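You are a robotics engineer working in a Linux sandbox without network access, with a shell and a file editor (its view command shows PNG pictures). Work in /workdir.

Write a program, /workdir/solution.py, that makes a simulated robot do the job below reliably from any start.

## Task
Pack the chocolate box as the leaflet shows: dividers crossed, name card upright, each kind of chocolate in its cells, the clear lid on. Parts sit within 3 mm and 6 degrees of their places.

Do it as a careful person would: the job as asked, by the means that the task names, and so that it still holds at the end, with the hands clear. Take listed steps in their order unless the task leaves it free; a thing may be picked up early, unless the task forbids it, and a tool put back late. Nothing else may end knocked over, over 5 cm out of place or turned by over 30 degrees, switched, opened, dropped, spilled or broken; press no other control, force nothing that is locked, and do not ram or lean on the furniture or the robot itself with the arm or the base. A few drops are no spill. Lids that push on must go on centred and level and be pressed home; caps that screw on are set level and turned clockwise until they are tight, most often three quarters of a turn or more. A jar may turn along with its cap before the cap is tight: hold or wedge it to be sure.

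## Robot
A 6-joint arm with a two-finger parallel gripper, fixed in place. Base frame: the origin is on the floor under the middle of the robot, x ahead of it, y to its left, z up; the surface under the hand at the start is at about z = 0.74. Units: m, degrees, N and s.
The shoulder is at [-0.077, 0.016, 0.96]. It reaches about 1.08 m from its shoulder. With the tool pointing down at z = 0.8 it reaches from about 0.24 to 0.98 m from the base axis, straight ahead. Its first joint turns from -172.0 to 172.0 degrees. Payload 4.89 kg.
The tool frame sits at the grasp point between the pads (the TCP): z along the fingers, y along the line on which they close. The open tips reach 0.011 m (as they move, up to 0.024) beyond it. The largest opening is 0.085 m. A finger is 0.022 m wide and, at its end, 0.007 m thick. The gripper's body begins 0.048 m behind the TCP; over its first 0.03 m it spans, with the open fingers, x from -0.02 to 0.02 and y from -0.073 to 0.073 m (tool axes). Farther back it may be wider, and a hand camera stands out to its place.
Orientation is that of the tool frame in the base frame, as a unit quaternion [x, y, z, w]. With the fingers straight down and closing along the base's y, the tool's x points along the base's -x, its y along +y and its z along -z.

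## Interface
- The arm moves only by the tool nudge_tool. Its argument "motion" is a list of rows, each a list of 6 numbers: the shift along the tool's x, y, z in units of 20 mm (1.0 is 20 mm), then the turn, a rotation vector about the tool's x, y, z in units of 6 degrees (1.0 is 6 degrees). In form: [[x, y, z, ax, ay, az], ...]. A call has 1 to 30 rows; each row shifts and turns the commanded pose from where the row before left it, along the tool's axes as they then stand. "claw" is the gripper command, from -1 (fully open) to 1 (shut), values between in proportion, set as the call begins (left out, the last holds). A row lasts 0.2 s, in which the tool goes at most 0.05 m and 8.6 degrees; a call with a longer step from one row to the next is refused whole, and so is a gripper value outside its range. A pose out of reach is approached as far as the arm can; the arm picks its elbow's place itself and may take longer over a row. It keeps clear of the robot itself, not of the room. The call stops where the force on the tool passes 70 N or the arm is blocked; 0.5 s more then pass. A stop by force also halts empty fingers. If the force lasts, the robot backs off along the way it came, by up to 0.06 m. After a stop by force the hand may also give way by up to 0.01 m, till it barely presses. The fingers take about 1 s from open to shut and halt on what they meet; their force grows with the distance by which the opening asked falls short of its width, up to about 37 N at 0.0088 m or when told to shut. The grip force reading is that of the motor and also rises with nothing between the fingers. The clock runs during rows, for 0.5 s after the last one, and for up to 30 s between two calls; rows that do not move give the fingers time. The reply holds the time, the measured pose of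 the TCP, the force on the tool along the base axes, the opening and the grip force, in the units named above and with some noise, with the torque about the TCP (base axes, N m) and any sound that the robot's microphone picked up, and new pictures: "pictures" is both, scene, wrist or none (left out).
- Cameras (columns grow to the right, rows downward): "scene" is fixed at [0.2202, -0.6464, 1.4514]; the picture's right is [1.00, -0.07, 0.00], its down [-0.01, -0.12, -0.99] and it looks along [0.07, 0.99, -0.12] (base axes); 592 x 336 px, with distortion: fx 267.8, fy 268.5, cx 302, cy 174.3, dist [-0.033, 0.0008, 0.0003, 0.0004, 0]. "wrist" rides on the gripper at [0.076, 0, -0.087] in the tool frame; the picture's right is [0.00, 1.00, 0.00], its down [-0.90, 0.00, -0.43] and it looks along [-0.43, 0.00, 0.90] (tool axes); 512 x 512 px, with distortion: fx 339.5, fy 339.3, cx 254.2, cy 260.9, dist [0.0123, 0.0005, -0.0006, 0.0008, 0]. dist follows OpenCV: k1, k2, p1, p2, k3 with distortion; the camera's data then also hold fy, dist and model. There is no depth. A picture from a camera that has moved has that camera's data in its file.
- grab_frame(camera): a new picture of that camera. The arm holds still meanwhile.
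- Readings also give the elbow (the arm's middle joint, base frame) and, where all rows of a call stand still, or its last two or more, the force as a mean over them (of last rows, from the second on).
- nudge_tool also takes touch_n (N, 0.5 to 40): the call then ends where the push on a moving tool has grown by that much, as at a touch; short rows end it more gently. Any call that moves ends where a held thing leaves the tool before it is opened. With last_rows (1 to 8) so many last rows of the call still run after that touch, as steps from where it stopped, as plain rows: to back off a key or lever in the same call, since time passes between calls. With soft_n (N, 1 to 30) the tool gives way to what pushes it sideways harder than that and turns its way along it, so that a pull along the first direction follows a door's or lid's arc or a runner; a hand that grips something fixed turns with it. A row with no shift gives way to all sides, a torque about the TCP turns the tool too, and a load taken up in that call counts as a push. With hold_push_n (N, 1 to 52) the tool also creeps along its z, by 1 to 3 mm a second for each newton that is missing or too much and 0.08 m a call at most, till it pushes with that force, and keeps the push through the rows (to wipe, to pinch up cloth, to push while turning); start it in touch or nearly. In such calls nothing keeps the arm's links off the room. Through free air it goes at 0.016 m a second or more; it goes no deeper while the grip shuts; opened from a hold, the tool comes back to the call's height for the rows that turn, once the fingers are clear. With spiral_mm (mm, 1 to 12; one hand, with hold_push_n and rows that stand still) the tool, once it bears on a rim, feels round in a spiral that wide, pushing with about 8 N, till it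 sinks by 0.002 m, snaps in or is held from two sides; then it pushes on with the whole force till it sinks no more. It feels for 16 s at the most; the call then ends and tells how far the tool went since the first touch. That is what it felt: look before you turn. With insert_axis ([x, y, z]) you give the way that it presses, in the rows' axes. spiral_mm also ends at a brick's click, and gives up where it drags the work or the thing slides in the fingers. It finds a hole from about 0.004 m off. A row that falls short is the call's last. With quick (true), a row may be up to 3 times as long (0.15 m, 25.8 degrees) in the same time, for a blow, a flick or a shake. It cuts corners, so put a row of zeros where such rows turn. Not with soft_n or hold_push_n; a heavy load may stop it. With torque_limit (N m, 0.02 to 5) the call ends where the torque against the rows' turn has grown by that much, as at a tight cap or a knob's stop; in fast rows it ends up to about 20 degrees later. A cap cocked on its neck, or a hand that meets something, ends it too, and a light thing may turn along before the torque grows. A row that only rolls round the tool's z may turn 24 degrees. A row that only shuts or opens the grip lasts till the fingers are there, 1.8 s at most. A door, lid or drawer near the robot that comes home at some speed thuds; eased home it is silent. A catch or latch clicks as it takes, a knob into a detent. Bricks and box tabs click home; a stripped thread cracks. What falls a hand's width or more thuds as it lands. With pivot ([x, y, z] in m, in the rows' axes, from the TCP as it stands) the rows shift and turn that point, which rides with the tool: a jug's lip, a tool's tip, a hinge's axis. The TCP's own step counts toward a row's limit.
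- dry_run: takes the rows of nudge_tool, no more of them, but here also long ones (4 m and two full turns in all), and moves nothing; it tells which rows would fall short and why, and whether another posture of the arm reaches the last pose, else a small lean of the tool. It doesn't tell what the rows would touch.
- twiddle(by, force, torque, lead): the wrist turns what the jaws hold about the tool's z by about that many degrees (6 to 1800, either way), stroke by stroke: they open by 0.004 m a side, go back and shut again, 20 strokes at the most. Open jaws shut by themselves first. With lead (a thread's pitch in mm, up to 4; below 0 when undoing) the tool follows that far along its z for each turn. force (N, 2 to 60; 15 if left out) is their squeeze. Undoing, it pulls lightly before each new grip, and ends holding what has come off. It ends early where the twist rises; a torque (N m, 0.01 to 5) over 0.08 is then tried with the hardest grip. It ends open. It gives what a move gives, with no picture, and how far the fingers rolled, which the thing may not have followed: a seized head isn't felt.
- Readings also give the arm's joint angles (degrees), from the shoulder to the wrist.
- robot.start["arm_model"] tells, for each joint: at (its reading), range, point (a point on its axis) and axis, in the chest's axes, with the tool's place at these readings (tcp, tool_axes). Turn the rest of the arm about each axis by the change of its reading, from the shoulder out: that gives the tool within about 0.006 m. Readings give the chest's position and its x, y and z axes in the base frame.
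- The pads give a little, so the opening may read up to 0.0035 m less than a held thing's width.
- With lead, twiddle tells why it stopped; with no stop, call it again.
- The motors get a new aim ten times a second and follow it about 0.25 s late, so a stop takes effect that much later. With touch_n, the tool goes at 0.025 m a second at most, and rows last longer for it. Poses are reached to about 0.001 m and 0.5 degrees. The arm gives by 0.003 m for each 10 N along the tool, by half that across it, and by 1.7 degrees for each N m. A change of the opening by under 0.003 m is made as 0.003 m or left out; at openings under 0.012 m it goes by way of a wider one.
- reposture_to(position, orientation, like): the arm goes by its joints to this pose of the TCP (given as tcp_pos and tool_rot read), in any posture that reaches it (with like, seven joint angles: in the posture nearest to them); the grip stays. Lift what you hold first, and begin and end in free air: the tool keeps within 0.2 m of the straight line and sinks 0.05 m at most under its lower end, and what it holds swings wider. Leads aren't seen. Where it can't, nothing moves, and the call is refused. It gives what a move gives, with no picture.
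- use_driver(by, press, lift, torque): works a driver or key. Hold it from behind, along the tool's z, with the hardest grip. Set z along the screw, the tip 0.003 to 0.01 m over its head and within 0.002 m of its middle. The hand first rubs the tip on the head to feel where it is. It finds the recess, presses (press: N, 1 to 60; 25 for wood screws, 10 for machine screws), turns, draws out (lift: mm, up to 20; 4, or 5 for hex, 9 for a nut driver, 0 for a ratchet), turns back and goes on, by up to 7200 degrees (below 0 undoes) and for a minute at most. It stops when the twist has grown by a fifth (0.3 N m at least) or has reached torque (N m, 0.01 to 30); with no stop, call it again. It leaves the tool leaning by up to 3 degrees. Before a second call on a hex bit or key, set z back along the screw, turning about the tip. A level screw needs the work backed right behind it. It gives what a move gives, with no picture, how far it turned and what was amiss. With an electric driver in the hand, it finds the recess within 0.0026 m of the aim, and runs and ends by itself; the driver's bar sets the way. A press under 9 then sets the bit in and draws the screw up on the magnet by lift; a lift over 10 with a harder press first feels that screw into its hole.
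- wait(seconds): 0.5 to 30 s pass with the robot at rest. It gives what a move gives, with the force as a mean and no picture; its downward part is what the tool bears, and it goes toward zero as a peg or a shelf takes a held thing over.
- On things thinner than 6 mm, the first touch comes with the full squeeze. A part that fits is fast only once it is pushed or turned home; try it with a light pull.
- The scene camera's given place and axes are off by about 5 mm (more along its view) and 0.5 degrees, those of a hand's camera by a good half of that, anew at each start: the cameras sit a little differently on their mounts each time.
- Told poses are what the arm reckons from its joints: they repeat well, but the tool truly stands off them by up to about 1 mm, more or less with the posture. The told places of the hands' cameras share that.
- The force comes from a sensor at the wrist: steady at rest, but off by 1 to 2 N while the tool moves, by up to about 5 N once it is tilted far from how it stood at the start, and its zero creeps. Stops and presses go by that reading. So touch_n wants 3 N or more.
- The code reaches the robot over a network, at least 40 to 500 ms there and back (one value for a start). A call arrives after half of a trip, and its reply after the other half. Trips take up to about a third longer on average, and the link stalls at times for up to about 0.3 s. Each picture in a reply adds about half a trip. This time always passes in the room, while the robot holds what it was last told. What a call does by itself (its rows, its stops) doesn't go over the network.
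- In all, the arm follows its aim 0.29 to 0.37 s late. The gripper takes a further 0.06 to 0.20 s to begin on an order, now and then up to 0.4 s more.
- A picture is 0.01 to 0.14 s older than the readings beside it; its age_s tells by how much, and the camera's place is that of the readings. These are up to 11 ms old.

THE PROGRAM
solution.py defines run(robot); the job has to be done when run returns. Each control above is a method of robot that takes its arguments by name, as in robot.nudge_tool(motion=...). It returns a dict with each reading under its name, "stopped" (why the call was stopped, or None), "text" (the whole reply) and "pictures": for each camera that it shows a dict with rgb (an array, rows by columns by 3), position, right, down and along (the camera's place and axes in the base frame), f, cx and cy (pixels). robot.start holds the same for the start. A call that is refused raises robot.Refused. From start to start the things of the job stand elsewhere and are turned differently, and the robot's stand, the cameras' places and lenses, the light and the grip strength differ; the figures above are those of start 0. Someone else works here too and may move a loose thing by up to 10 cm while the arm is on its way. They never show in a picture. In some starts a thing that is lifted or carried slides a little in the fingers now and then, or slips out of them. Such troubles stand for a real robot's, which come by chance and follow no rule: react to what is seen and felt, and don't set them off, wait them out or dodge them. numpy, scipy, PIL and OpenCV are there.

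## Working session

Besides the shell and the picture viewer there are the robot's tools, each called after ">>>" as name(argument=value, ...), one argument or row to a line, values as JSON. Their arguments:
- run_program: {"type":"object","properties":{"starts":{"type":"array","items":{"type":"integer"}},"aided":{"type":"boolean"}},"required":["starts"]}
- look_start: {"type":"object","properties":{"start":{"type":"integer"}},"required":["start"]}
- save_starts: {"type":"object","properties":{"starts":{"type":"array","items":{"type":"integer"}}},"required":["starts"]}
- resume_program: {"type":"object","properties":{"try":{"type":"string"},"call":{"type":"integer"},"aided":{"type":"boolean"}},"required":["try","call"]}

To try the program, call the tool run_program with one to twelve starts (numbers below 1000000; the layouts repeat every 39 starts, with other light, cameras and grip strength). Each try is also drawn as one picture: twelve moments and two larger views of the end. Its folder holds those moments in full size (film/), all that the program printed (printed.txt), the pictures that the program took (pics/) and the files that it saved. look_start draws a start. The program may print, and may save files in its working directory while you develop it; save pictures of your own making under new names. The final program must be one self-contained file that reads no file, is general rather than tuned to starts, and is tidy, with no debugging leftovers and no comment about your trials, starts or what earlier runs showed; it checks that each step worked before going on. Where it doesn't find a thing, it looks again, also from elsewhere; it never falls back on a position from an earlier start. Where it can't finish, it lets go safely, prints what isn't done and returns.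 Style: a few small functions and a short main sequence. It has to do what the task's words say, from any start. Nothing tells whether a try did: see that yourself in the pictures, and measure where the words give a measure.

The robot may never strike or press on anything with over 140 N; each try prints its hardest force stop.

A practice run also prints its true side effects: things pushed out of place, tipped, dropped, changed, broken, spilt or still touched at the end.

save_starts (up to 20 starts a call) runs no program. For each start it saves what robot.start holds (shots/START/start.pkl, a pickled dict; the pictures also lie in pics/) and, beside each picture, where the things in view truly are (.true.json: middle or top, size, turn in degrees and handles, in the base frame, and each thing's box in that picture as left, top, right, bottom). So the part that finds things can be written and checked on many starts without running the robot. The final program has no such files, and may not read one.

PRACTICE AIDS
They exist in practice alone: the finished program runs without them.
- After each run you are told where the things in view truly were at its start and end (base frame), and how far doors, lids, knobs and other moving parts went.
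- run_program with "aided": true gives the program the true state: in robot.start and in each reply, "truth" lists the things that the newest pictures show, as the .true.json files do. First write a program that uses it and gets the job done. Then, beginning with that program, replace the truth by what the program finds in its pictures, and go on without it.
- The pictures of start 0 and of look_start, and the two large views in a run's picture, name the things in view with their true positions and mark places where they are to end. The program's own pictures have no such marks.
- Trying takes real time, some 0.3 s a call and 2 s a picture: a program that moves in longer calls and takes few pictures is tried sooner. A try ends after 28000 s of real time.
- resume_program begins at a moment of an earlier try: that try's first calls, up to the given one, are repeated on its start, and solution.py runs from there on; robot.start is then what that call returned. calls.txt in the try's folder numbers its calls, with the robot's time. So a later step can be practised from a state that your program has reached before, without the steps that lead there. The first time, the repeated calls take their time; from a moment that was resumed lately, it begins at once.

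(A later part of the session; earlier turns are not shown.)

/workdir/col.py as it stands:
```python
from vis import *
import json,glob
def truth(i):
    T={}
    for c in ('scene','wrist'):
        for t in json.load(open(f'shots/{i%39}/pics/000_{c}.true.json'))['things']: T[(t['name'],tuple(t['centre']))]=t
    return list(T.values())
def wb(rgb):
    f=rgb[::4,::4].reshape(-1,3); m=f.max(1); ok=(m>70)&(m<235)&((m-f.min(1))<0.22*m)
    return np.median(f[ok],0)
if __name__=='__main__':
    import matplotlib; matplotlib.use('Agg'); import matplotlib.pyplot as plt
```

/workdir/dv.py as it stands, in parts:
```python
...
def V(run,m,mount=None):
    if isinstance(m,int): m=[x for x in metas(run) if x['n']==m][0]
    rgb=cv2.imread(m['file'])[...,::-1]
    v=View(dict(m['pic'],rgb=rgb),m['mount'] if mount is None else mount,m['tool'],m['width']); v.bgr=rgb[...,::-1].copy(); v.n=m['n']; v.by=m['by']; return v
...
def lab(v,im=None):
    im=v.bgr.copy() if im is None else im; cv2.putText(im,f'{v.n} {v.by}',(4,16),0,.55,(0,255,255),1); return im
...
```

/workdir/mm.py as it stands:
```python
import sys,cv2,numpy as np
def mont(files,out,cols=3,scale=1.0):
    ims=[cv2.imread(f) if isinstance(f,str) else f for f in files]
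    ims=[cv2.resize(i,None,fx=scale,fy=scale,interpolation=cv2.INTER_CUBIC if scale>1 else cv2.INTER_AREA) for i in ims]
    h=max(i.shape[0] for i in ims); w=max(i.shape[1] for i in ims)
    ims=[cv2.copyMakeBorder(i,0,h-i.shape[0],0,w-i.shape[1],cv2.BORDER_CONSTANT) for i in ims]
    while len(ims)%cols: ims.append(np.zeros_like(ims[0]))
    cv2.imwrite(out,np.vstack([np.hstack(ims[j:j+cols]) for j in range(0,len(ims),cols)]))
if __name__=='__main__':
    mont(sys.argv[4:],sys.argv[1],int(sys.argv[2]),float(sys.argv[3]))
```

>>> run_program(
  starts=[81,84,137,97],
  aided=true,
)

```text
start 81: the program ran to its end; ended at 925 s after 514 calls; force stops 0; side effects: none; picture: runs/012_start81/film.png
truly, at the start (base frame, m): chocolate box middle [0.406, 0.519, 0.751], turned -45.0 degrees; long divider middle [0.124, 0.587, 0.756], turned -51.0 degrees; long divider middle [0.149, 0.607, 0.756], turned -51.0 degrees; short divider middle [0.173, 0.628, 0.756], turned -51.0 degrees; short divider middle [0.198, 0.648, 0.756], turned -51.0 degrees; short divider middle [0.223, 0.668, 0.756], turned -51.0 degrees; name card middle [0.248, 0.688, 0.764], turned -51.0 degrees; dark chocolate middle [0.326, 0.606, 0.754], turned 139.0 degrees; dark chocolate middle [0.728, 0.379, 0.754], turned 130.0 degrees; dark chocolate middle [0.62, 0.513, 0.754], turned 103.0 degrees; dark chocolate middle [0.496, 0.185, 0.754], turned -15.0 degrees; milk chocolate middle [0.44, 0.408, 0.752], turned -72.0 degrees; milk chocolate middle [0.624, 0.301, 0.761], turned 0.0 degrees; milk chocolate middle [0.556, 0.136, 0.751], turned 61.0 degrees; milk chocolate middle [0.359, 0.225, 0.751], turned -16.0 degrees; pink chocolate middle [0.239, 0.455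, 0.752], turned -13.0 degrees
truly, at the end (base frame, m): chocolate box middle [0.405, 0.524, 0.751], turned -45.0 degrees; long divider middle [0.418, 0.536, 0.761], turned 134.0 degrees; long divider middle [0.39, 0.508, 0.761], turned 133.0 degrees; short divider middle [0.404, 0.522, 0.76], turned -134.0 degrees; short divider middle [0.377, 0.551, 0.765], turned -135.0 degrees; short divider middle [0.431, 0.493, 0.756], turned -137.0 degrees; name card middle [0.449, 0.568, 0.761], turned -45.0 degrees; dark chocolate middle [0.416, 0.451, 0.759], turned -157.0 degrees; dark chocolate middle [0.383, 0.595, 0.759], turned 161.0 degrees; dark chocolate middle [0.416, 0.508, 0.759], turned 59.0 degrees; dark chocolate middle [0.39, 0.533, 0.759], turned 36.0 degrees; milk chocolate middle [0.457, 0.529, 0.774], turned 45.0 degrees; milk chocolate middle [0.442, 0.54, 0.756], turned 46.0 degrees; milk chocolate middle [0.479, 0.501, 0.757], turned 132.0 degrees; milk chocolate middle [0.359, 0.225, 0.751], turned -16.0 degrees; pink chocolate middle [0.474, 0.505, 0.782], turned -29.0 degrees
[0.0, -0.1, 0.1, -0.1, -0.1, 0.3]
[([0.6, 0.6], (0.37)), ([-0.7, 1.3], (0.54)), 'the box is not where it was', 'the box is not where it was', 'the box is not where it was', ([0.5, 9.6], (0.35)), 'no milk chocolate is where one seemed to be', 'max() iterable argument is empty', 'max() iterable argument is empty', ([3.0, 4.9], (0.43)), ([3.9, 3.1], (0.33)), 'max() iterable argument is empty', 'max() iterable argument is empty', 'max() iterable argument is empty', ([-0.9, 0.5], (0.65)), 'no milk chocolate is where one seemed to be', 'max() iterable argument is empty', 'max() iterable argument is empty', ([-0.1, -0.4], (0.62)), ([1.7, -0.4], (0.37))]

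start 84: the program ran to its end; ended at 1206 s after 619 calls; force stops 0; side effects: none; picture: runs/012_start84/film.png
truly, at the start (base frame, m): chocolate box middle [0.328, 0.602, 0.751], turned 5.0 degrees; long divider middle [0.064, 0.592, 0.756], turned -16.0 degrees; long divider middle [0.073, 0.622, 0.756], turned -16.0 degrees; short divider middle [0.082, 0.653, 0.756], turned -16.0 degrees; short divider middle [0.091, 0.684, 0.756], turned -16.0 degrees; short divider middle [0.1, 0.714, 0.756], turned -16.0 degrees; name card middle [0.109, 0.745, 0.764], turned -16.0 degrees; dark chocolate middle [0.457, 0.459, 0.754], turned -46.0 degrees; dark chocolate middle [0.53, 0.543, 0.764], turned -23.0 degrees; dark chocolate middle [0.478, 0.356, 0.754], turned 100.0 degrees; milk chocolate middle [0.601, 0.746, 0.751], turned 47.0 degrees; milk chocolate middle [0.602, 0.607, 0.761], turned 28.0 degrees; milk chocolate middle [0.683, 0.611, 0.752], turned 138.0 degrees; milk chocolate middle [0.71, 0.699, 0.751], turned 115.0 degrees; pink chocolate middle [0.376, 0.465, 0.752], turned 104.0 degrees; pink chocolate middle [0.466, 0.484, 0.753], turned -7.0 degrees
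truly, at the end (base frame, m): chocolate box middle [0.323, 0.601, 0.751], turned 5.0 degrees; long divider middle [0.334, 0.622, 0.763], turned -175.0 degrees; long divider middle [0.331, 0.582, 0.762], turned -174.0 degrees; short divider middle [0.332, 0.602, 0.763], turned -94.0 degrees; short divider middle [0.293, 0.598, 0.758], turned -94.0 degrees; short divider middle [0.372, 0.606, 0.774], turned -90.0 degrees; name card middle [0.317, 0.663, 0.761], turned 5.0 degrees; dark chocolate middle [0.316, 0.602, 0.758], turned -94.0 degrees; dark chocolate middle [0.253, 0.63, 0.759], turned -118.0 degrees; dark chocolate middle [0.393, 0.559, 0.758], turned -120.0 degrees; dark chocolate middle [0.357, 0.607, 0.758], turned 90.0 degrees; milk chocolate middle [0.356, 0.65, 0.757], turned 90.0 degrees; milk chocolate middle [0.265, 0.592, 0.756], turned 95.0 degrees; milk chocolate middle [0.323, 0.649, 0.776], turned 93.0 degrees; milk chocolate middle [0.279, 0.642, 0.766], turned 21.0 degrees; pink chocolate middle [0.386, 0.644, 0.758], turned 94.0 degrees
[0.2, -0.3, -0.2, -0.2, -0.2, -0.1]
[([1.2, 2.9], (0.4)), 'stopped in row 24: the arm was blocked (forearm on', ([-4.7, 3.6], (0.12)), 'the box is not where it was', 'the box is not where it was', ([-4.4, -3.8], (0.21)), ([5.3, 5.9], (0.27)), ([1.5, -6.8], (0.61)), ([4.2, 5.0], (0.38)), ([4.4, -3.8], (0.33)), 'no milk chocolate is where one seemed to be', 'no milk chocolate is where one seemed to be', 'no milk chocolate is where one seemed to be', ([0.1, 0.4], (0.49)), 'no milk chocolate is where one seemed to be', 'no milk chocolate is where one seemed to be', 'no milk chocolate is where one seemed to be', 'no white chocolate is where one seemed to be', 'no white chocolate is where one seemed to be', 'no white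 chocolate is where one seemed to be', ([4.9, -3.5], (0.36))]

start 137: the program ran to its end; ended at 1073 s after 544 calls; force stops 0; side effects: none; picture: runs/012_start137/film.png
truly, at the start (base frame, m): chocolate box middle [0.562, 0.244, 0.751], turned 132.0 degrees; long divider middle [0.472, 0.491, 0.756], turned -29.0 degrees; long divider middle [0.487, 0.519, 0.756], turned -29.0 degrees; short divider middle [0.503, 0.547, 0.756], turned -29.0 degrees; short divider middle [0.518, 0.576, 0.756], turned -29.0 degrees; short divider middle [0.534, 0.604, 0.756], turned -29.0 degrees; name card middle [0.549, 0.632, 0.764], turned -29.0 degrees; dark chocolate middle [0.975, 0.037, 0.754], turned 175.0 degrees; dark chocolate middle [0.759, 0.321, 0.753], turned -133.0 degrees; dark chocolate middle [0.743, 0.089, 0.754], turned -70.0 degrees; dark chocolate middle [0.676, 0.101, 0.754], turned 87.0 degrees; milk chocolate middle [0.786, 0.508, 0.751], turned -38.0 degrees; milk chocolate middle [0.867, 0.007, 0.751], turned -95.0 degrees; milk chocolate middle [0.889, 0.258, 0.761], turned 96.0 degrees; milk chocolate middle [1.035, 0.243, 0.751], turned -137.0 degrees; pink chocolate middle [0.872, 0.324, 0.757], turned 75.0 degrees
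truly, at the end (base frame, m): chocolate box middle [0.564, 0.246, 0.751], turned 132.0 degrees; long divider middle [0.566, 0.219, 0.763], turned -40.0 degrees; long divider middle [0.588, 0.252, 0.763], turned -40.0 degrees; short divider middle [0.577, 0.237, 0.767], turned 54.0 degrees; short divider middle [0.607, 0.21, 0.769], turned 56.0 degrees; short divider middle [0.546, 0.261, 0.757], turned 56.0 degrees; name card middle [0.517, 0.204, 0.761], turned 132.0 degrees; dark chocolate middle [0.57, 0.181, 0.759], turned -161.0 degrees; dark chocolate middle [0.564, 0.244, 0.758], turned -126.0 degrees; dark chocolate middle [0.557, 0.319, 0.759], turned -119.0 degrees; dark chocolate middle [0.598, 0.218, 0.758], turned 52.0 degrees; milk chocolate middle [0.508, 0.242, 0.764], turned -96.0 degrees; milk chocolate middle [0.514, 0.28, 0.757], turned -46.0 degrees; milk chocolate middle [0.604, 0.203, 0.788], turned 131.0 degrees; milk chocolate middle [0.616, 0.248, 0.757], turned -132.0 degrees; pink chocolate middle [0.639, 0.227, 0.757], turned -171.0 degrees
[-0.3, 0.0, 0.0, 0.0, 7.7, -0.2]
[([0.4, -3.9], (0.38)), ([0.2, -9.2], (0.28)), ([-0.4, 1.0], (0.41)), ([3.9, 4.8], (0.44)), ([1.4, -3.1], (0.3)), ([0.4, -1.4], (0.22)), ([1.9, -0.1], (0.26)), ([-0.4, 2.8], (0.33)), ([-4.3, -0.2], (0.37)), ([2.9, -4.4], (0.49)), ([1.5, 3.7], (0.2)), ([-1.1, 0.2], (0.57))]

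start 97: the program ran to its end; ended at 1075 s after 540 calls; force stops 0; side effects: none; picture: runs/012_start97/film.png
truly, at the start (base frame, m): chocolate box middle [0.375, 0.657, 0.751], turned 5.0 degrees; long divider middle [0.213, 0.459, 0.756], turned 23.0 degrees; long divider middle [0.201, 0.489, 0.756], turned 23.0 degrees; short divider middle [0.188, 0.518, 0.756], turned 23.0 degrees; short divider middle [0.176, 0.547, 0.756], turned 23.0 degrees; short divider middle [0.163, 0.577, 0.756], turned 23.0 degrees; name card middle [0.15, 0.606, 0.764], turned 23.0 degrees; dark chocolate middle [0.383, 0.447, 0.754], turned 118.0 degrees; dark chocolate middle [0.554, 0.795, 0.754], turned 60.0 degrees; dark chocolate middle [0.637, 0.801, 0.754], turned -129.0 degrees; milk chocolate middle [0.766, 0.639, 0.751], turned 11.0 degrees; milk chocolate middle [0.604, 0.544, 0.752], turned -167.0 degrees; milk chocolate middle [0.527, 0.688, 0.761], turned -46.0 degrees; milk chocolate middle [0.696, 0.805, 0.751], turned -122.0 degrees; pink chocolate middle [0.416, 0.508, 0.752], turned 77.0 degrees; pink chocolate middle [0.577, 0.485, 0.752], turned 23.0 degrees
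truly, at the end (base frame, m): chocolate box middle [0.369, 0.653, 0.751], turned 4.0 degrees; long divider middle [0.381, 0.665, 0.763], turned 1.0 degrees; long divider middle [0.384, 0.624, 0.763], turned -6.0 degrees; short divider middle [0.382, 0.645, 0.765], turned 94.0 degrees; short divider middle [0.342, 0.647, 0.767], turned 87.0 degrees; short divider middle [0.42, 0.649, 0.776], turned 94.0 degrees; name card middle [0.365, 0.715, 0.761], turned 5.0 degrees; dark chocolate middle [0.366, 0.645, 0.758], turned -87.0 degrees; dark chocolate middle [0.435, 0.614, 0.794], turned 143.0 degrees; dark chocolate middle [0.308, 0.685, 0.759], turned 94.0 degrees; dark chocolate middle [0.401, 0.642, 0.758], turned -78.0 degrees; milk chocolate middle [0.729, 0.643, 0.751], turned 12.0 degrees; milk chocolate middle [0.402, 0.692, 0.757], turned -173.0 degrees; milk chocolate middle [0.311, 0.647, 0.756], turned 3.0 degrees; milk chocolate middle [0.371, 0.608, 0.757], turned -92.0 degrees; pink chocolate middle [0.433, 0.699, 0.758], turned 112.0 degrees
[-0.2, -0.2, 0.0, -0.0, 0.1, 0.1]
[([3.8, 3.1], (0.53)), 'the white chocolate has moved', ([0.1, 2.3], (0.09)), ([5.6, 0.9], (0.27)), ([6.6, 8.5], (0.45)), ([1.5, -3.2], (0.56)), ([8.3, 0.5], (0.32)), ([-7.0, -2.4], (0.26)), ([2.6, -1.6], (0.17)), ([1.6, 0.1], (0.57)), ([-5.2, -2.7], (0.38)), 'no white chocolate is where one seemed to be', 'no white chocolate is where one seemed to be', 'no white chocolate is where one seemed to be', ([5.6, 0.0], (0.3))]
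```

```bash
cd /workdir; grep -n "inspect" runs/012_start97/dev.txt | head -3 | cut -c1-100; awk '/inspect/{f=1} f' runs/012_start97/dev.txt | head -70 | cut -c1-210
```

```text
142: inspect(., ., .) -> ([553.8, 795.1, 741.1] yaw -0.00 tilt 0.0, (., .)) [0.3s]
163: inspect(., ., .) -> ([768.2, 748.8, 739.5] yaw 0.00 tilt 0.0, (., .)) [1.6s]
176: inspect(., ., .) -> ([572.9, 633.9, 750.5] yaw 0.00 tilt 0.0, (., .)) [0.3s]
 inspect(., ., .) -> ([553.8, 795.1, 741.1] yaw -0.00 tilt 0.0, (., .)) [0.3s]
 plan_direct(., dark, [553.8, 795.1, 741.1] yaw -0.00 tilt 0.0, [-60.0, 36.0, 5.0] yaw 0.00 tilt 0.0) -> (([551.4, 792.7, 777.3] yaw -135.00 tilt 172.0, [1.7, 0.0, 36.4] yaw 180.00 tilt 172.0), 5.2801) [0.2s]
   #180 nudge_tool {'claw': 0.205} tcp [0.5338, 0.7793, 0.8188] F [0.3, 0.8, 0.1] w 0.0336 g 0.0 STOP None []
  look #183 by pick_chocolate t=375.9
PRE [-0.1, -0.1] 0.7878787878787878
   #185 nudge_tool {'touch_n': 4} tcp [0.5515, 0.7921, 0.7782] F [0.3, 0.0, 0.5] w 0.0336 g 0.2 STOP None []
   #186 nudge_tool {'claw': 1.0} tcp [0.5516, 0.7921, 0.7785] F [-0.1, 0.0, 0.7] w 0.0261 g 36.7 STOP None []
 pick_chocolate(., dark, [553.8, 795.1, 741.1] yaw -0.00 tilt 0.0, [551.4, 792.7, 777.3] yaw -135.00 tilt 172.0) -> [1.7, -0.0, 37.5] yaw -134.72 tilt 172.0 [0.1s]
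  look #189 by pack_chocolate t=386.0
  look #191 by pack_chocolate t=390.6
   #193 nudge_tool {'touch_n': 4} tcp [0.3114, 0.683, 0.7944] F [0.1, 0.1, 0.4] w 0.0261 g 36.8 STOP None []
   #194 nudge_tool {'touch_n': 4} tcp [0.312, 0.6831, 0.7859] F [-0.1, 0.0, 0.1] w 0.0261 g 36.9 STOP stopped in row 9: the force on the tool changed by as much as was asked; the commanded pose now lies on the 
LETGO 3.5 [0.6, 0.1]
   #195 nudge_tool {'claw': 0.275} tcp [0.3111, 0.6832, 0.7862] F [0.4, -0.3, 0.5] w 0.0312 g 0.1 STOP None []
  look #198 by pack_chocolate t=402.7
 in_cell(., ., dark, [-60.0, 36.0, 5.0] yaw 0.00 tilt 0.0) -> ([3.8, 3.1, 0.0] yaw 16.62 tilt 0.0, 0.5312) [0.0s]
 pack_chocolate(., ., dark, [-60.0, 36.0, 5.0] yaw 0.00 tilt 0.0) -> ([3.8, 3.1, 0.0] yaw 16.62 tilt 0.0, 0.5312) [0.9s]
   #199 nudge_tool {'claw': -1.0} tcp [0.3109, 0.683, 0.8212] F [0.4, -0.1, 0.0] w 0.0852 g 0.2 STOP None []
  look #202 by look_at t=412.3
  look #204 by look_at t=417.1
 lie_of((., .), white, [0.7609, 0.7423, 0.757]) -> ([768.2, 748.8, 739.5] yaw 0.00 tilt 0.0, 0.5279) [1.4s]
 inspect(., ., .) -> ([768.2, 748.8, 739.5] yaw 0.00 tilt 0.0, (., .)) [1.6s]
 plan_direct(., white, [768.2, 748.8, 739.5] yaw 0.00 tilt 0.0, [-20.0, 36.0, 5.0] yaw 0.00 tilt 0.0) -> ((None, [0.0, 0.0, 36.5] yaw 180.00 tilt 180.0), -inf) [0.1s]
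 plan_regrip(., white, [768.2, 748.8, 739.5] yaw 0.00 tilt 0.0, [0.4999, 0.3863, 0.74]) -> (([758.2, 738.8, 768.7] yaw -135.00 tilt 144.0, [5.7, 0.0, 31.9] yaw 180.00 tilt 144.0, [487.7, 379.2, 769.2] yaw -150.
   #205 nudge_tool {'claw': 0.2} tcp [0.7262, 0.731, 0.8108] F [0.4, 0.6, -0.5] w 0.0339 g 0.1 STOP None []
  look #208 by pick_chocolate t=427.0
PRE [2.8, 5.9] 0.8888888888888888
 pick_chocolate TROUBLE the white chocolate has moved
 pack_chocolate TROUBLE the white chocolate has moved
   #210 nudge_tool {'claw': -1.0} tcp [0.7578, 0.7391, 0.8344] F [0.5, 1.1, -1.1] w 0.0852 g 0.1 STOP None []
   #212 nudge_tool {'claw': -1.0} tcp [0.7578, 0.7391, 0.8345] F [0.7, 1.1, -1.4] w 0.0852 g 0.0 STOP None []
  look #215 by look_at t=439.1
  look #217 by look_at t=443.4
 lie_of((., .), white, [0.5729, 0.6303, 0.757]) -> ([572.9, 633.9, 750.5] yaw 0.00 tilt 0.0, 1.0462) [0.1s]
 inspect(., ., .) -> ([572.9, 633.9, 750.5] yaw 0.00 tilt 0.0, (., .)) [0.3s]
 plan_direct(., white, [572.9, 633.9, 750.5] yaw 0.00 tilt 0.0, [-20.0, 36.0, 5.0] yaw 0.00 tilt 0.0) -> (([572.9, 633.9, 787.0] yaw -135.00 tilt 180.0, [0.0, 0.0, 36.5] yaw 180.00 tilt 180.0), 6.9700) [0.2s]
   #218 nudge_tool {'claw': 0.2} tcp [0.5628, 0.6269, 0.8203] F [-0.3, 0.9, 0.4] w 0.0345 g 0.1 STOP None []
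  look #221 by pick_chocolate t=450.8
PRE [0.0, -0.3] 0.9538461538461539
   #223 nudge_tool {'touch_n': 4} tcp [0.5727, 0.6332, 0.7868] F [-0.9, 0.0, 0.2] w 0.0345 g 0.1 STOP None []
   #224 nudge_tool {'claw': 1.0} tcp [0.5727, 0.6332, 0.7869] F [-0.9, -0.1, 0.4] w 0.0261 g 36.5 STOP None []
 pick_chocolate(., white, [572.9, 633.9, 750.5] yaw 0.00 tilt 0.0, [572.9, 633.9, 787.0] yaw -135.00 tilt 180.0) -> [-0.4, 0.0, 36.4] yaw -135.00 tilt 180.0 [0.1s]
  look #227 by pack_chocolate t=461.0
  look #229 by pack_chocolate t=465.4
   #231 nudge_tool {'touch_n': 4} tcp [0.3475, 0.6907, 0.7925] F [-0.4, 0.7, 0.5] w 0.0261 g 36.8 STOP None []
   #232 nudge_tool {'touch_n': 4} tcp [0.3475, 0.6909, 0.782] F [0.1, 0.2, 0.6] w 0.0255 g 36.9 STOP stopped in row 10: the force on the tool changed by as much as was asked; the commanded pose now lies on the 
LETGO 0.6 [-0.0, 0.4]
   #233 nudge_tool {'claw': 0.271} tcp [0.3475, 0.6909, 0.7819] F [0.1, 0.1, -0.3] w 0.0327 g 0.1 STOP None []
  look #236 by pack_chocolate t=478.1
 in_cell(., ., white, [-20.0, 36.0, 5.0] yaw 0.00 tilt 0.0) -> ([0.1, 2.3, 0.0] yaw -16.11 tilt 0.0, 0.0923) [0.0s]
 pack_chocolate(., ., white, [-20.0, 36.0, 5.0] yaw 0.00 tilt 0.0) -> ([0.1, 2.3, 0.0] yaw -16.11 tilt 0.0, 0.0923) [0.9s]
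   #237 nudge_tool {'claw': -1.0} tcp [0.3477, 0.6906, 0.8165] F [0.7, 0.6, -0.2] w 0.0852 g 0.0 STOP None []
  look #240 by look_at t=486.6
  look #242 by look_at t=491.0
 lie_of((., .), milk, [0.6049, 0.5443, 0.757]) -> ([601.8, 553.5, 753.3] yaw -78.83 tilt 85.4, 0.9921) [1.4s]
 inspect(., ., .) -> ([601.8, 553.5, 753.3] yaw -78.83 tilt 85.4, (., .)) [1.7s]
 plan_regrip(., milk, [601.8, 553.5, 753.3] yaw -78.83 tilt 85.4, [0.4999, 0.3863, 0.74]) -> (([605.7, 533.9, 775.7] yaw -78.91 tilt 154.6, [-8.4, 0.0, 28.9] yaw 180.00 tilt 120.0, [513.6, 394.2, 768.2] yaw -15
   #243 nudge_tool {'claw': 0.247} tcp [0.5925, 0.539, 0.8201] F [-0.5, 0.2, -0.2] w 0.0315 g 0.1 STOP None []
  look #246 by pick_chocolate t=502.6
PRE [0.6, -0.5] 0.5609756097560976
   #248 nudge_tool {'touch_n': 4} tcp [0.6062, 0.5331, 0.7755] F [0.7, -0.3, -0.5] w 0.0315 g 0.1 STOP None []
   #249 nudge_tool {'claw': 1.0} tcp [0.6062, 0.533, 0.7756] F [0.3, -0.7, -0.1] w 0.0243 g 36.5 STOP None []
 pick_chocolate(., milk, [601.8, 553.5, 753.3] yaw -78.83 tilt 85.4, [605.7, 533.9, 775.7] yaw -78.91 tilt 154.6) -> [-8.8, -0.0, 28.9] yaw -0.00 tilt 120.0 [0.1s]
  look #253 by pack_chocolate t=522.2
   #254 nudge_tool {'touch_n': 4} tcp [0.4809, 0.3724, 0.8183] F [1.4, 1.5, -1.5] w 0.0243 g 37.0 STOP None []
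   #255 nudge_tool {'touch_n': 4} tcp [0.4807, 0.3701, 0.7762] F [0.2, 1.1, -1.9] w 0.0243 g 36.8 STOP None []
   #256 nudge_tool {'touch_n': 4} tcp [0.4803, 0.3696, 0.764] F [1.1, 1.5, -2.4] w 0.0243 g 36.9 STOP stopped in row 11: the force on the tool changed by as much as was asked; the commanded pose now lies on the
LETGO 4.2 [1.8, -4.3]
   #257 nudge_tool {'claw': 0.224} tcp [0.4803, 0.3696, 0.7642] F [0.7, 1.4, -1.4] w 0.0333 g 0.0 STOP None []
   #260 nudge_tool {'claw': -1.0} tcp [0.4802, 0.3685, 0.7991] F [1.1, 0.8, -1.6] w 0.0852 g 0.1 STOP None []
```

```bash
cd /workdir && python dv.py 012_start97 4 0.75 $(grep "by pack_chocolate" runs/012_start97/dev.txt | head -16 | sed 's/.*#\([0-9]*\).*/\1/')
```

```text
(no output)
```

View /workdir/tmp/m.png

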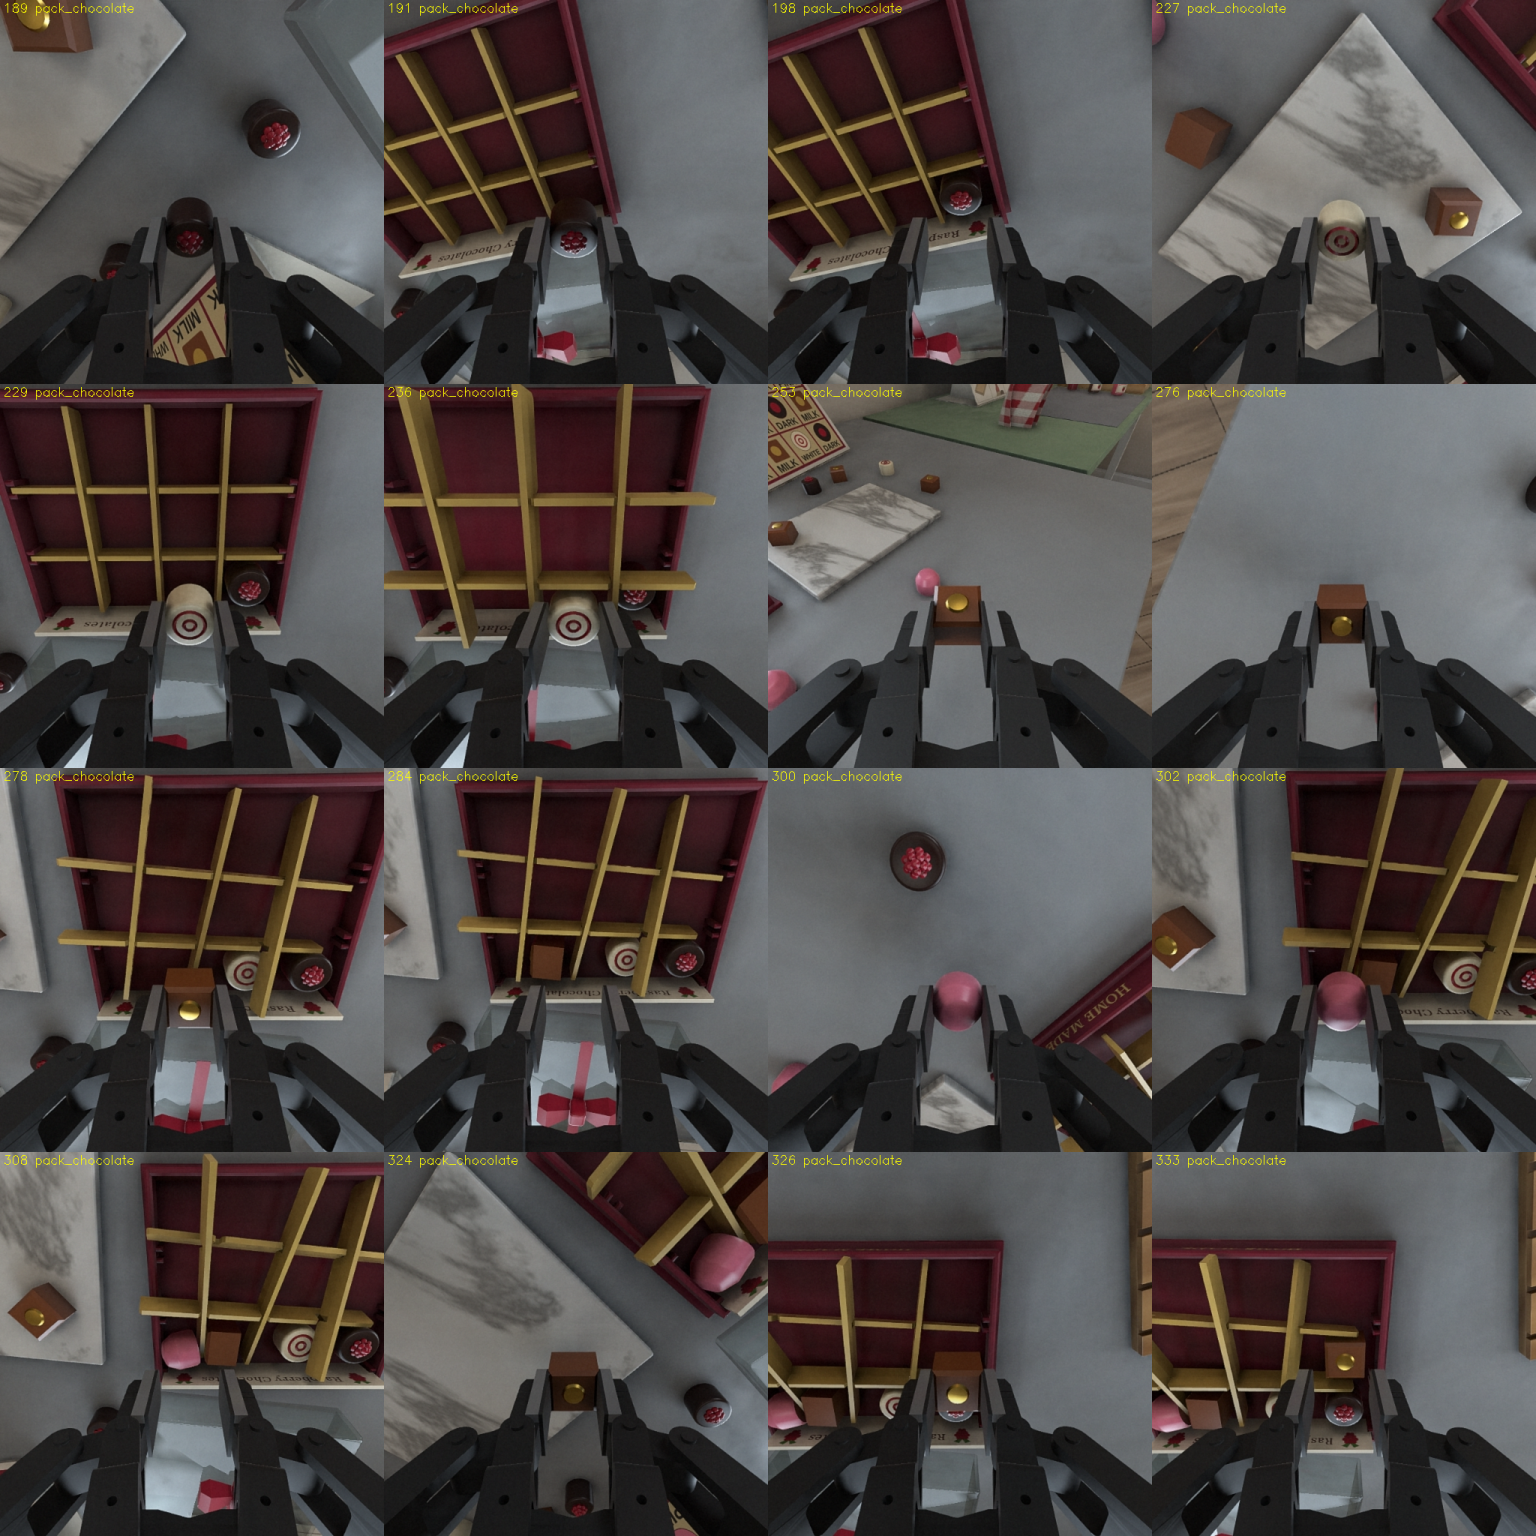

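```bash
cd /workdir && grep -h -B6 -A2 "blocked" runs/012_start84/dev.txt | cut -c1-330 | head -20; for s in 81 84 97 137; do echo == $s; grep -h "lie_of\|PRE\|TROUBLE no\|left the" runs/012_start$s/dev.txt | grep -v pack_choc | cut -c1-140 | sed 's/lie_of((., .), //; s/yaw [-0-9.]* //' | awk '{printf "%s%s", $0, (/PRE|TROUBLE/?"\n":" | ")}' | cut -c1-150; done
```

```text
   #212 nudge_tool {'claw': 0.2} tcp [0.6296, 0.7055, 0.8169] F [0.2, 0.3, 0.5] w 0.0346 g 0.0 STOP None []
  look #215 by pick_chocolate t=444.7
PRE [-0.1, -0.3] 0.7857142857142857
   #217 nudge_tool {'touch_n': 4} tcp [0.6465, 0.7072, 0.7765] F [-0.2, 0.1, 0.8] w 0.0346 g 0.1 STOP None []
   #218 nudge_tool {'claw': 1.0} tcp [0.6466, 0.7072, 0.7764] F [-0.4, 0.5, 0.9] w 0.0262 g 26.5 STOP None []
 pick_chocolate(., white, [646.7, 701.9, 753.6] yaw -94.88 tilt 89.6, [647.1, 707.3, 777.3] yaw -94.88 tilt 169.6) -> [9.6, 0.0, 21.4] yaw -180.00 tilt 80.0 [0.1s]
   #220 nudge_tool {} tcp [0.6407, 0.5756, 0.86] F [0.3, 2.2, -0.5] w 0.0262 g 26.7 STOP stopped in row 24: the arm was blocked (forearm on something outside); the commanded pose is now the measured one []
 pack_chocolate TROUBLE stopped in row 24: the arm was blocked (forearm on something outside); the commanded pose is now the measured one
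   #222 nudge_tool {'claw': -1.0} tcp [0.6413, 0.5758, 0.8897] F [0.6, 2.6, -0.8] w 0.0851 g 0.1 STOP None []
   #224 nudge_tool {'claw': -1.0} tcp [0.6413, 0.5758, 0.8897] F [0.8, 2.2, -1.0] w 0.0851 g 0.0 STOP None []
== 81
 dark, [0.7273, 0.3775, 0.757]) -> ([727.4, 379.9, 740.5] tilt 0.0, 1.0254) [0.0s] | PRE [0.2, -0.1] 0.8656716417910447
 white, [0.6193, 0.1855, 0.757]) -> ([621.9, 189.7, 740.6] tilt 0.0, 1.2000) [0.0s] | PRE [0.1, -0.1] 0.9705882352941176
 milk, [0.6293, 0.3035, 0.757]) -> ([623.6, 301.1, 750.7] tilt 0.0, 1.1742) [0.2s] | PRE [-0.4, 0.2] 1.0
 milk, [0.5533, 0.1355, 0.757]) -> ([555.4, 136.3, 739.9] tilt 0.0, 1.2000) [0.2s] | PRE [-0.1, 0.1] 0.9871794871794872
 milk, [0.4393, 0.4015, 0.757]) -> ([445.0, 399.5, 754.0] tilt 90.6, 0.8322) [1.4s] | PRE [-0.0, 0.8] 0.7391304347826086
 milk, [0.6883, 0.0815, 0.757]) -> ([691.3, 81.1, 740.7] tilt 0.0, 1.1863) [0.1s] | PRE [0.0, 0.0] 1.0
 pink, [0.2393, 0.4555, 0.757]) -> ([238.9, 455.8, 740.4] tilt 0.0, 0.9917) [0.0s] | PRE [0.0, 0.1] 0.9848484848484849
 inspect TROUBLE no milk chocolate is where one seemed to be
 dark, [0.4953, 0.1835, 0.757]) -> ([495.7, 186.2, 740.0] tilt 0.0, 1.0810) [0.0s] | PRE [0.1, -0.0] 0.8208955223880597
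 dark, [0.6173, 0.5075, 0.757]) -> ([619.9, 513.5, 739.9] tilt 0.0, 1.0400) [0.0s] | PRE [0.1, -0.3] 0.8955223880597015
 pink, [0.6973, 0.2055, 0.757]) -> ([699.0, 206.8, 740.4] tilt 0.0, 0.9835) [0.0s] | PRE [0.1, 0.0] 1.0
 inspect TROUBLE no milk chocolate is where one seemed to be
 white, [0.4153, 0.2755, 0.757]) -> ([417.0, 278.9, 740.5] tilt 0.0, 1.1922) [0.0s] | PRE [0.0, 0.2] 0.9558823529411765
 dark, [0.3253, 0.6015, 0.757]) -> ([325.3, 606.4, 740.2] tilt 0.0, 0.9419) [1.2s] | PRE [-0.0, -0.1] 0.7611940298507462
== 84
 dark, [0.7558, 0.63, 0.757]) -> ([758.7, 633.5, 740.4] tilt 0.0, 1.1758) [0.0s] | PRE [-0.1, -0.1] 0.9852941176470589
 white, [0.6478, 0.712, 0.757]) -> ([646.7, 701.9, 753.6] tilt 89.6, 0.8750) [1.8s] | PRE [-0.1, -0.3] 0.7857142857142857
 white, [0.4798, 0.724, 0.757]) -> ([480.8, 726.8, 740.3] tilt 0.0, 0.9786) [0.1s] | PRE [-0.2, -0.1] 0.8208955223880597
 milk, [0.5978, 0.744, 0.757]) -> ([600.9, 746.0, 740.3] tilt 0.0, 1.1366) [0.2s] | PRE [0.0, -0.1] 0.9743589743589743
 milk, [0.7078, 0.698, 0.757]) -> ([709.3, 699.9, 740.1] tilt 0.0, 1.1930) [0.2s] | PRE [0.2, 0.0] 1.0
 milk, [0.6838, 0.61, 0.757]) -> ([672.4, 609.8, 752.6] tilt 92.0, 0.9071) [1.3s] | PRE [0.4, 0.1] 0.9861111111111112
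 milk, [0.6308, 0.341, 0.757]) -> ([621.8, 336.8, 753.9] tilt 91.1, 0.9500) [1.3s] | PRE [0.5, 0.1] 0.8823529411764706
 milk, [0.5528, 0.335, 0.757]) -> ([554.6, 337.0, 739.7] tilt 0.0, 1.1789) [0.1s] | PRE [0.3, -0.4] 1.0
 pink, [0.3738, 0.466, 0.757]) -> ([375.6, 465.8, 740.6] tilt 0.0, 0.9068) [1.6s] | PRE [-0.1, 0.0] 1.0
 milk, [0.6038, 0.61, 0.757]) -> ([602.0, 607.3, 750.1] tilt 0.0, 1.1934) [0.2s] | PRE [-0.2, 0.1] 1.0
 dark, [0.4538, 0.456, 0.757]) -> ([454.1, 461.4, 740.6] tilt 0.0, 1.0952) [0.0s] | PRE [0.1, -0.1] 0.7272727272727273
 dark, [0.4758, 0.352, 0.757]) -> ([477.7, 356.4, 741.3] tilt 0.0, 1.1597) [0.0s] | PRE [0.2, 0.3] 0.9242424242424242
 inspect TROUBLE no milk chocolate is where one seemed to be
 inspect TROUBLE no milk chocolate is where one seemed to be
 inspect TROUBLE no milk chocolate is where one seemed to be
 pink, [0.4658, 0.498, 0.757]) -> ([467.2, 506.2, 753.3] tilt 89.6, 0.8492) [1.3s] | PRE [-0.3, -0.7] 0.6756756756756757
 pink, [0.6128, 0.339, 0.757]) -> ([613.3, 337.3, 740.5] tilt 0.0, 0.9153) [1.2s] | PRE [-0.1, -0.3] 1.0
 inspect TROUBLE no milk chocolate is where one seemed to be
 inspect TROUBLE no milk chocolate is where one seemed to be
 inspect TROUBLE no milk chocolate is where one seemed to be
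 inspect TROUBLE no white chocolate is where one seemed to be
 inspect TROUBLE no white chocolate is where one seemed to be
 inspect TROUBLE no white chocolate is where one seemed to be
 dark, [0.5318, 0.546, 0.757]) -> ([530.0, 543.2, 750.5] tilt 0.0, 1.1385) [0.0s] | PRE [0.1, -0.1] 0.9538461538461539
== 97
 dark, [0.5529, 0.7903, 0.757]) -> ([553.8, 795.1, 741.1] tilt 0.0, 1.0843) [0.1s] | PRE [-0.1, -0.1] 0.7878787878787878
 white, [0.7609, 0.7423, 0.757]) -> ([768.2, 748.8, 739.5] tilt 0.0, 0.5279) [1.4s] | PRE [2.8, 5.9] 0.8888888888888888
 white, [0.5729, 0.6303, 0.757]) -> ([572.9, 633.9, 750.5] tilt 0.0, 1.0462) [0.1s] | PRE [0.0, -0.3] 0.9538461538461539
 milk, [0.6049, 0.5443, 0.757]) -> ([601.8, 553.5, 753.3] tilt 85.4, 0.9921) [1.4s] | PRE [0.6, -0.5] 0.5609756097560976
 milk, [0.4979, 0.3783, 0.757]) -> ([498.0, 380.2, 741.1] tilt 0.0, 1.1718) [0.2s] | PRE [-0.3, 0.1] 0.84
 pink, [0.4149, 0.5063, 0.757]) -> ([415.6, 508.0, 740.3] tilt 0.0, 0.9397) [0.8s] | PRE [0.2, 0.2] 1.0
 milk, [0.5309, 0.6883, 0.757]) -> ([526.8, 687.5, 750.7] tilt 0.0, 0.9867) [0.2s] | PRE [0.2, 0.1] 0.7866666666666666
 dark, [0.4909, 0.7883, 0.757]) -> ([492.1, 793.4, 741.5] tilt 0.0, 0.9750) [0.0s] | PRE [-0.1, -0.2] 0.796875
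 dark, [0.6349, 0.7963, 0.757]) -> ([637.3, 800.6, 740.5] tilt 0.0, 1.1672) [0.0s] | PRE [0.3, 0.3] 0.9428571428571428
 milk, [0.7629, 0.6363, 0.757]) -> ([766.2, 638.4, 740.6] tilt 0.0, 1.2000) [0.1s] | PRE [0.1, 0.4] 1.0
   #397 nudge_tool {'pictures': 'wrist'} tcp [0.7597, 0.6376, 0.8063] F [0.6, 0.8, -0.5] w 0.0 g 29.2 STOP stopped in row 1: the held thing  |  pink, 
 milk, [0.6929, 0.8043, 0.757]) -> ([695.8, 804.9, 740.3] tilt 0.0, 1.2000) [0.2s] | PRE [0.1, -0.1] 0.8271604938271605
 milk, [0.5929, 0.3823, 0.757]) -> ([594.9, 385.6, 740.6] tilt 0.0, 1.1718) [0.1s] | PRE [-0.1, 0.1] 0.84
 inspect TROUBLE no white chocolate is where one seemed to be
 inspect TROUBLE no white chocolate is where one seemed to be
 inspect TROUBLE no white chocolate is where one seemed to be
 dark, [0.3809, 0.4423, 0.757]) -> ([382.9, 446.9, 740.8] tilt 0.0, 1.0843) [0.0s] | PRE [0.2, -0.1] 0.7846153846153846
== 137
 dark, [0.9709, 0.0382, 0.757]) -> ([975.9, 37.2, 740.9] tilt 0.0, 1.1262) [0.0s] | PRE [0.0, 0.2] 0.9402985074626866
 white, [0.8509, 0.1362, 0.757]) -> ([850.3, 138.9, 750.5] tilt 0.0, 1.1167) [0.1s] | PRE [0.2, -0.2] 0.9696969696969697
 milk, [0.7849, 0.5062, 0.757]) -> ([786.6, 507.6, 740.5] tilt 0.0, 1.1930) [0.1s] | PRE [0.1, -0.0] 1.0
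 pink, [0.8369, 0.2342, 0.757]) -> ([837.7, 233.9, 750.2] tilt 0.0, 0.9435) [1.2s] | PRE [0.1, -0.3] 0.84375
 milk, [0.8929, 0.2582, 0.757]) -> ([889.3, 258.4, 750.0] tilt 0.0, 1.1200) [0.2s] | PRE [-0.2, -0.0] 0.8026315789473685
 dark, [0.6729, 0.1002, 0.757]) -> ([675.8, 101.5, 741.1] tilt 0.0, 1.0710) [0.0s] | PRE [-0.1, 0.1] 0.8923076923076924
 dark, [0.7569, 0.3182, 0.757]) -> ([769.9, 312.2, 753.8] tilt 91.3, 0.8769) [1.3s] | PRE [0.2, -0.2] 0.7692307692307693
 dark, [0.4059, 0.3702, 0.757]) -> ([408.3, 374.1, 740.7] tilt 0.0, 1.0525) [0.1s] | PRE [-0.0, 0.0] 0.9538461538461539
 milk, [0.8649, 0.0062, 0.757]) -> ([867.7, 6.7, 740.6] tilt 0.0, 1.1789) [0.1s] | PRE [0.2, -0.0] 1.0
 pink, [0.8729, 0.3242, 0.757]) -> ([870.5, 320.9, 745.8] tilt 15.6, 0.8004) [1.2s] | PRE [-0.1, 0.0] 0.7611940298507462
 pink, [0.7199, -0.0258, 0.757]) -> ([719.9, -26.6, 740.4] tilt 0.0, 0.9153) [1.1s] | PRE [0.3, 0.2] 1.0
 milk, [1.0349, 0.2442, 0.757]) -> ([1034.6, 242.9, 740.9] tilt 0.0, 1.2000) [0.1s] | PRE [-0.2, -0.3] 1.0
 milk, [0.7159, -0.0258, 0.757]) -> ([718.2, -25.7, 740.5] tilt 0.0, 1.2000) [0.2s] | PRE [0.1, -0.0] 1.0
 white, [0.9009, 0.5082, 0.757]) -> ([907.3, 511.3, 740.8] tilt 0.0, 1.0968) [0.0s] | PRE [-0.2, 0.1] 0.8194444444444444
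 dark, [0.7389, 0.0882, 0.757]) -> ([743.0, 89.0, 741.1] tilt 0.0, 1.1024) [0.0s] | PRE [-0.2, 0.1] 0.8923076923076924
```

```bash
cd /workdir && grep "plan_regrip(., white" runs/012_start84/dev.txt; sed -n '218,223p' runs/012_start84/calls.txt | cut -c1-400; sed -n '394,399p' runs/012_start97/calls.txt | cut -c1-300; grep -B3 -A3 "#397" runs/012_start97/dev.txt | cut -c1-400; python - <<'E'
from dv import *
ims=[lab(V('012_start97',n)) for n in (202,204,397)]+[lab(V('012_start84',n)) for n in (209,211,215)]
mont(ims,'tmp/m.png',3,.9)
E
ls runs/012_start84/film
```

```text
 plan_regrip(., white, [646.7, 701.9, 753.6] yaw -94.88 tilt 89.6, [0.6228, 0.337, 0.74]) -> (([647.1, 707.3, 777.3] yaw -94.88 tilt 169.6, [9.6, 0.0, 22.3] yaw 0.00 tilt 80.0, [627.7, 339.7, 777.1] yaw -150.00 tilt 170.0), 8.4162) [0.3s]
218 450.6 s nudge_tool
219 451.8 s nudge_tool
220 457.1 s nudge_tool
221 458.2 s nudge_tool
222 460.4 s nudge_tool
223 461.7 s nudge_tool
394 796.2 s nudge_tool
395 797.5 s nudge_tool
396 799.1 s nudge_tool
397 799.7 s nudge_tool
398 803.6 s nudge_tool
399 804.8 s nudge_tool
   #393 nudge_tool {'touch_n': 4} tcp [0.759, 0.6376, 0.7758] F [1.0, 1.5, 0.0] w 0.0324 g 0.0 STOP None []
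   #394 nudge_tool {'claw': 1.0} tcp [0.76, 0.6374, 0.7766] F [0.8, 1.3, 0.8] w 0.0243 g 37.4 STOP None []
 pick_chocolate(., milk, [766.2, 638.4, 740.6] yaw 10.75 tilt 0.0, [759.7, 637.1, 776.2] yaw -169.25 tilt 164.0) -> [3.7, -0.0, 36.4] yaw -180.00 tilt 164.0 [0.1s]
   #397 nudge_tool {'pictures': 'wrist'} tcp [0.7597, 0.6376, 0.8063] F [0.6, 0.8, -0.5] w 0.0 g 29.2 STOP stopped in row 1: the held thing left the tool; the commanded pose is now the measured one []
  look #397 by pack_chocolate t=799.7
  look #399 by pack_chocolate t=804.8
   #401 nudge_tool {'touch_n': 4} tcp [0.4214, 0.6601, 0.8078] F [0.8, 1.6, 1.6] w 0.0 g 30.0 STOP stopped in row 4: the force on the tool changed by as much as was asked; the commanded pose now lies on the row's line, as far along as the tool got []
LETGO 26.8 [-0.1, 1.3]
00_0s.png
01_41s.png
02_91s.png
03_138s.png
04_200s.png
05_277s.png
06_425s.png
07_585s.png
08_721s.png
09_846s.png
10_1045s.png
11_1206s.png
```

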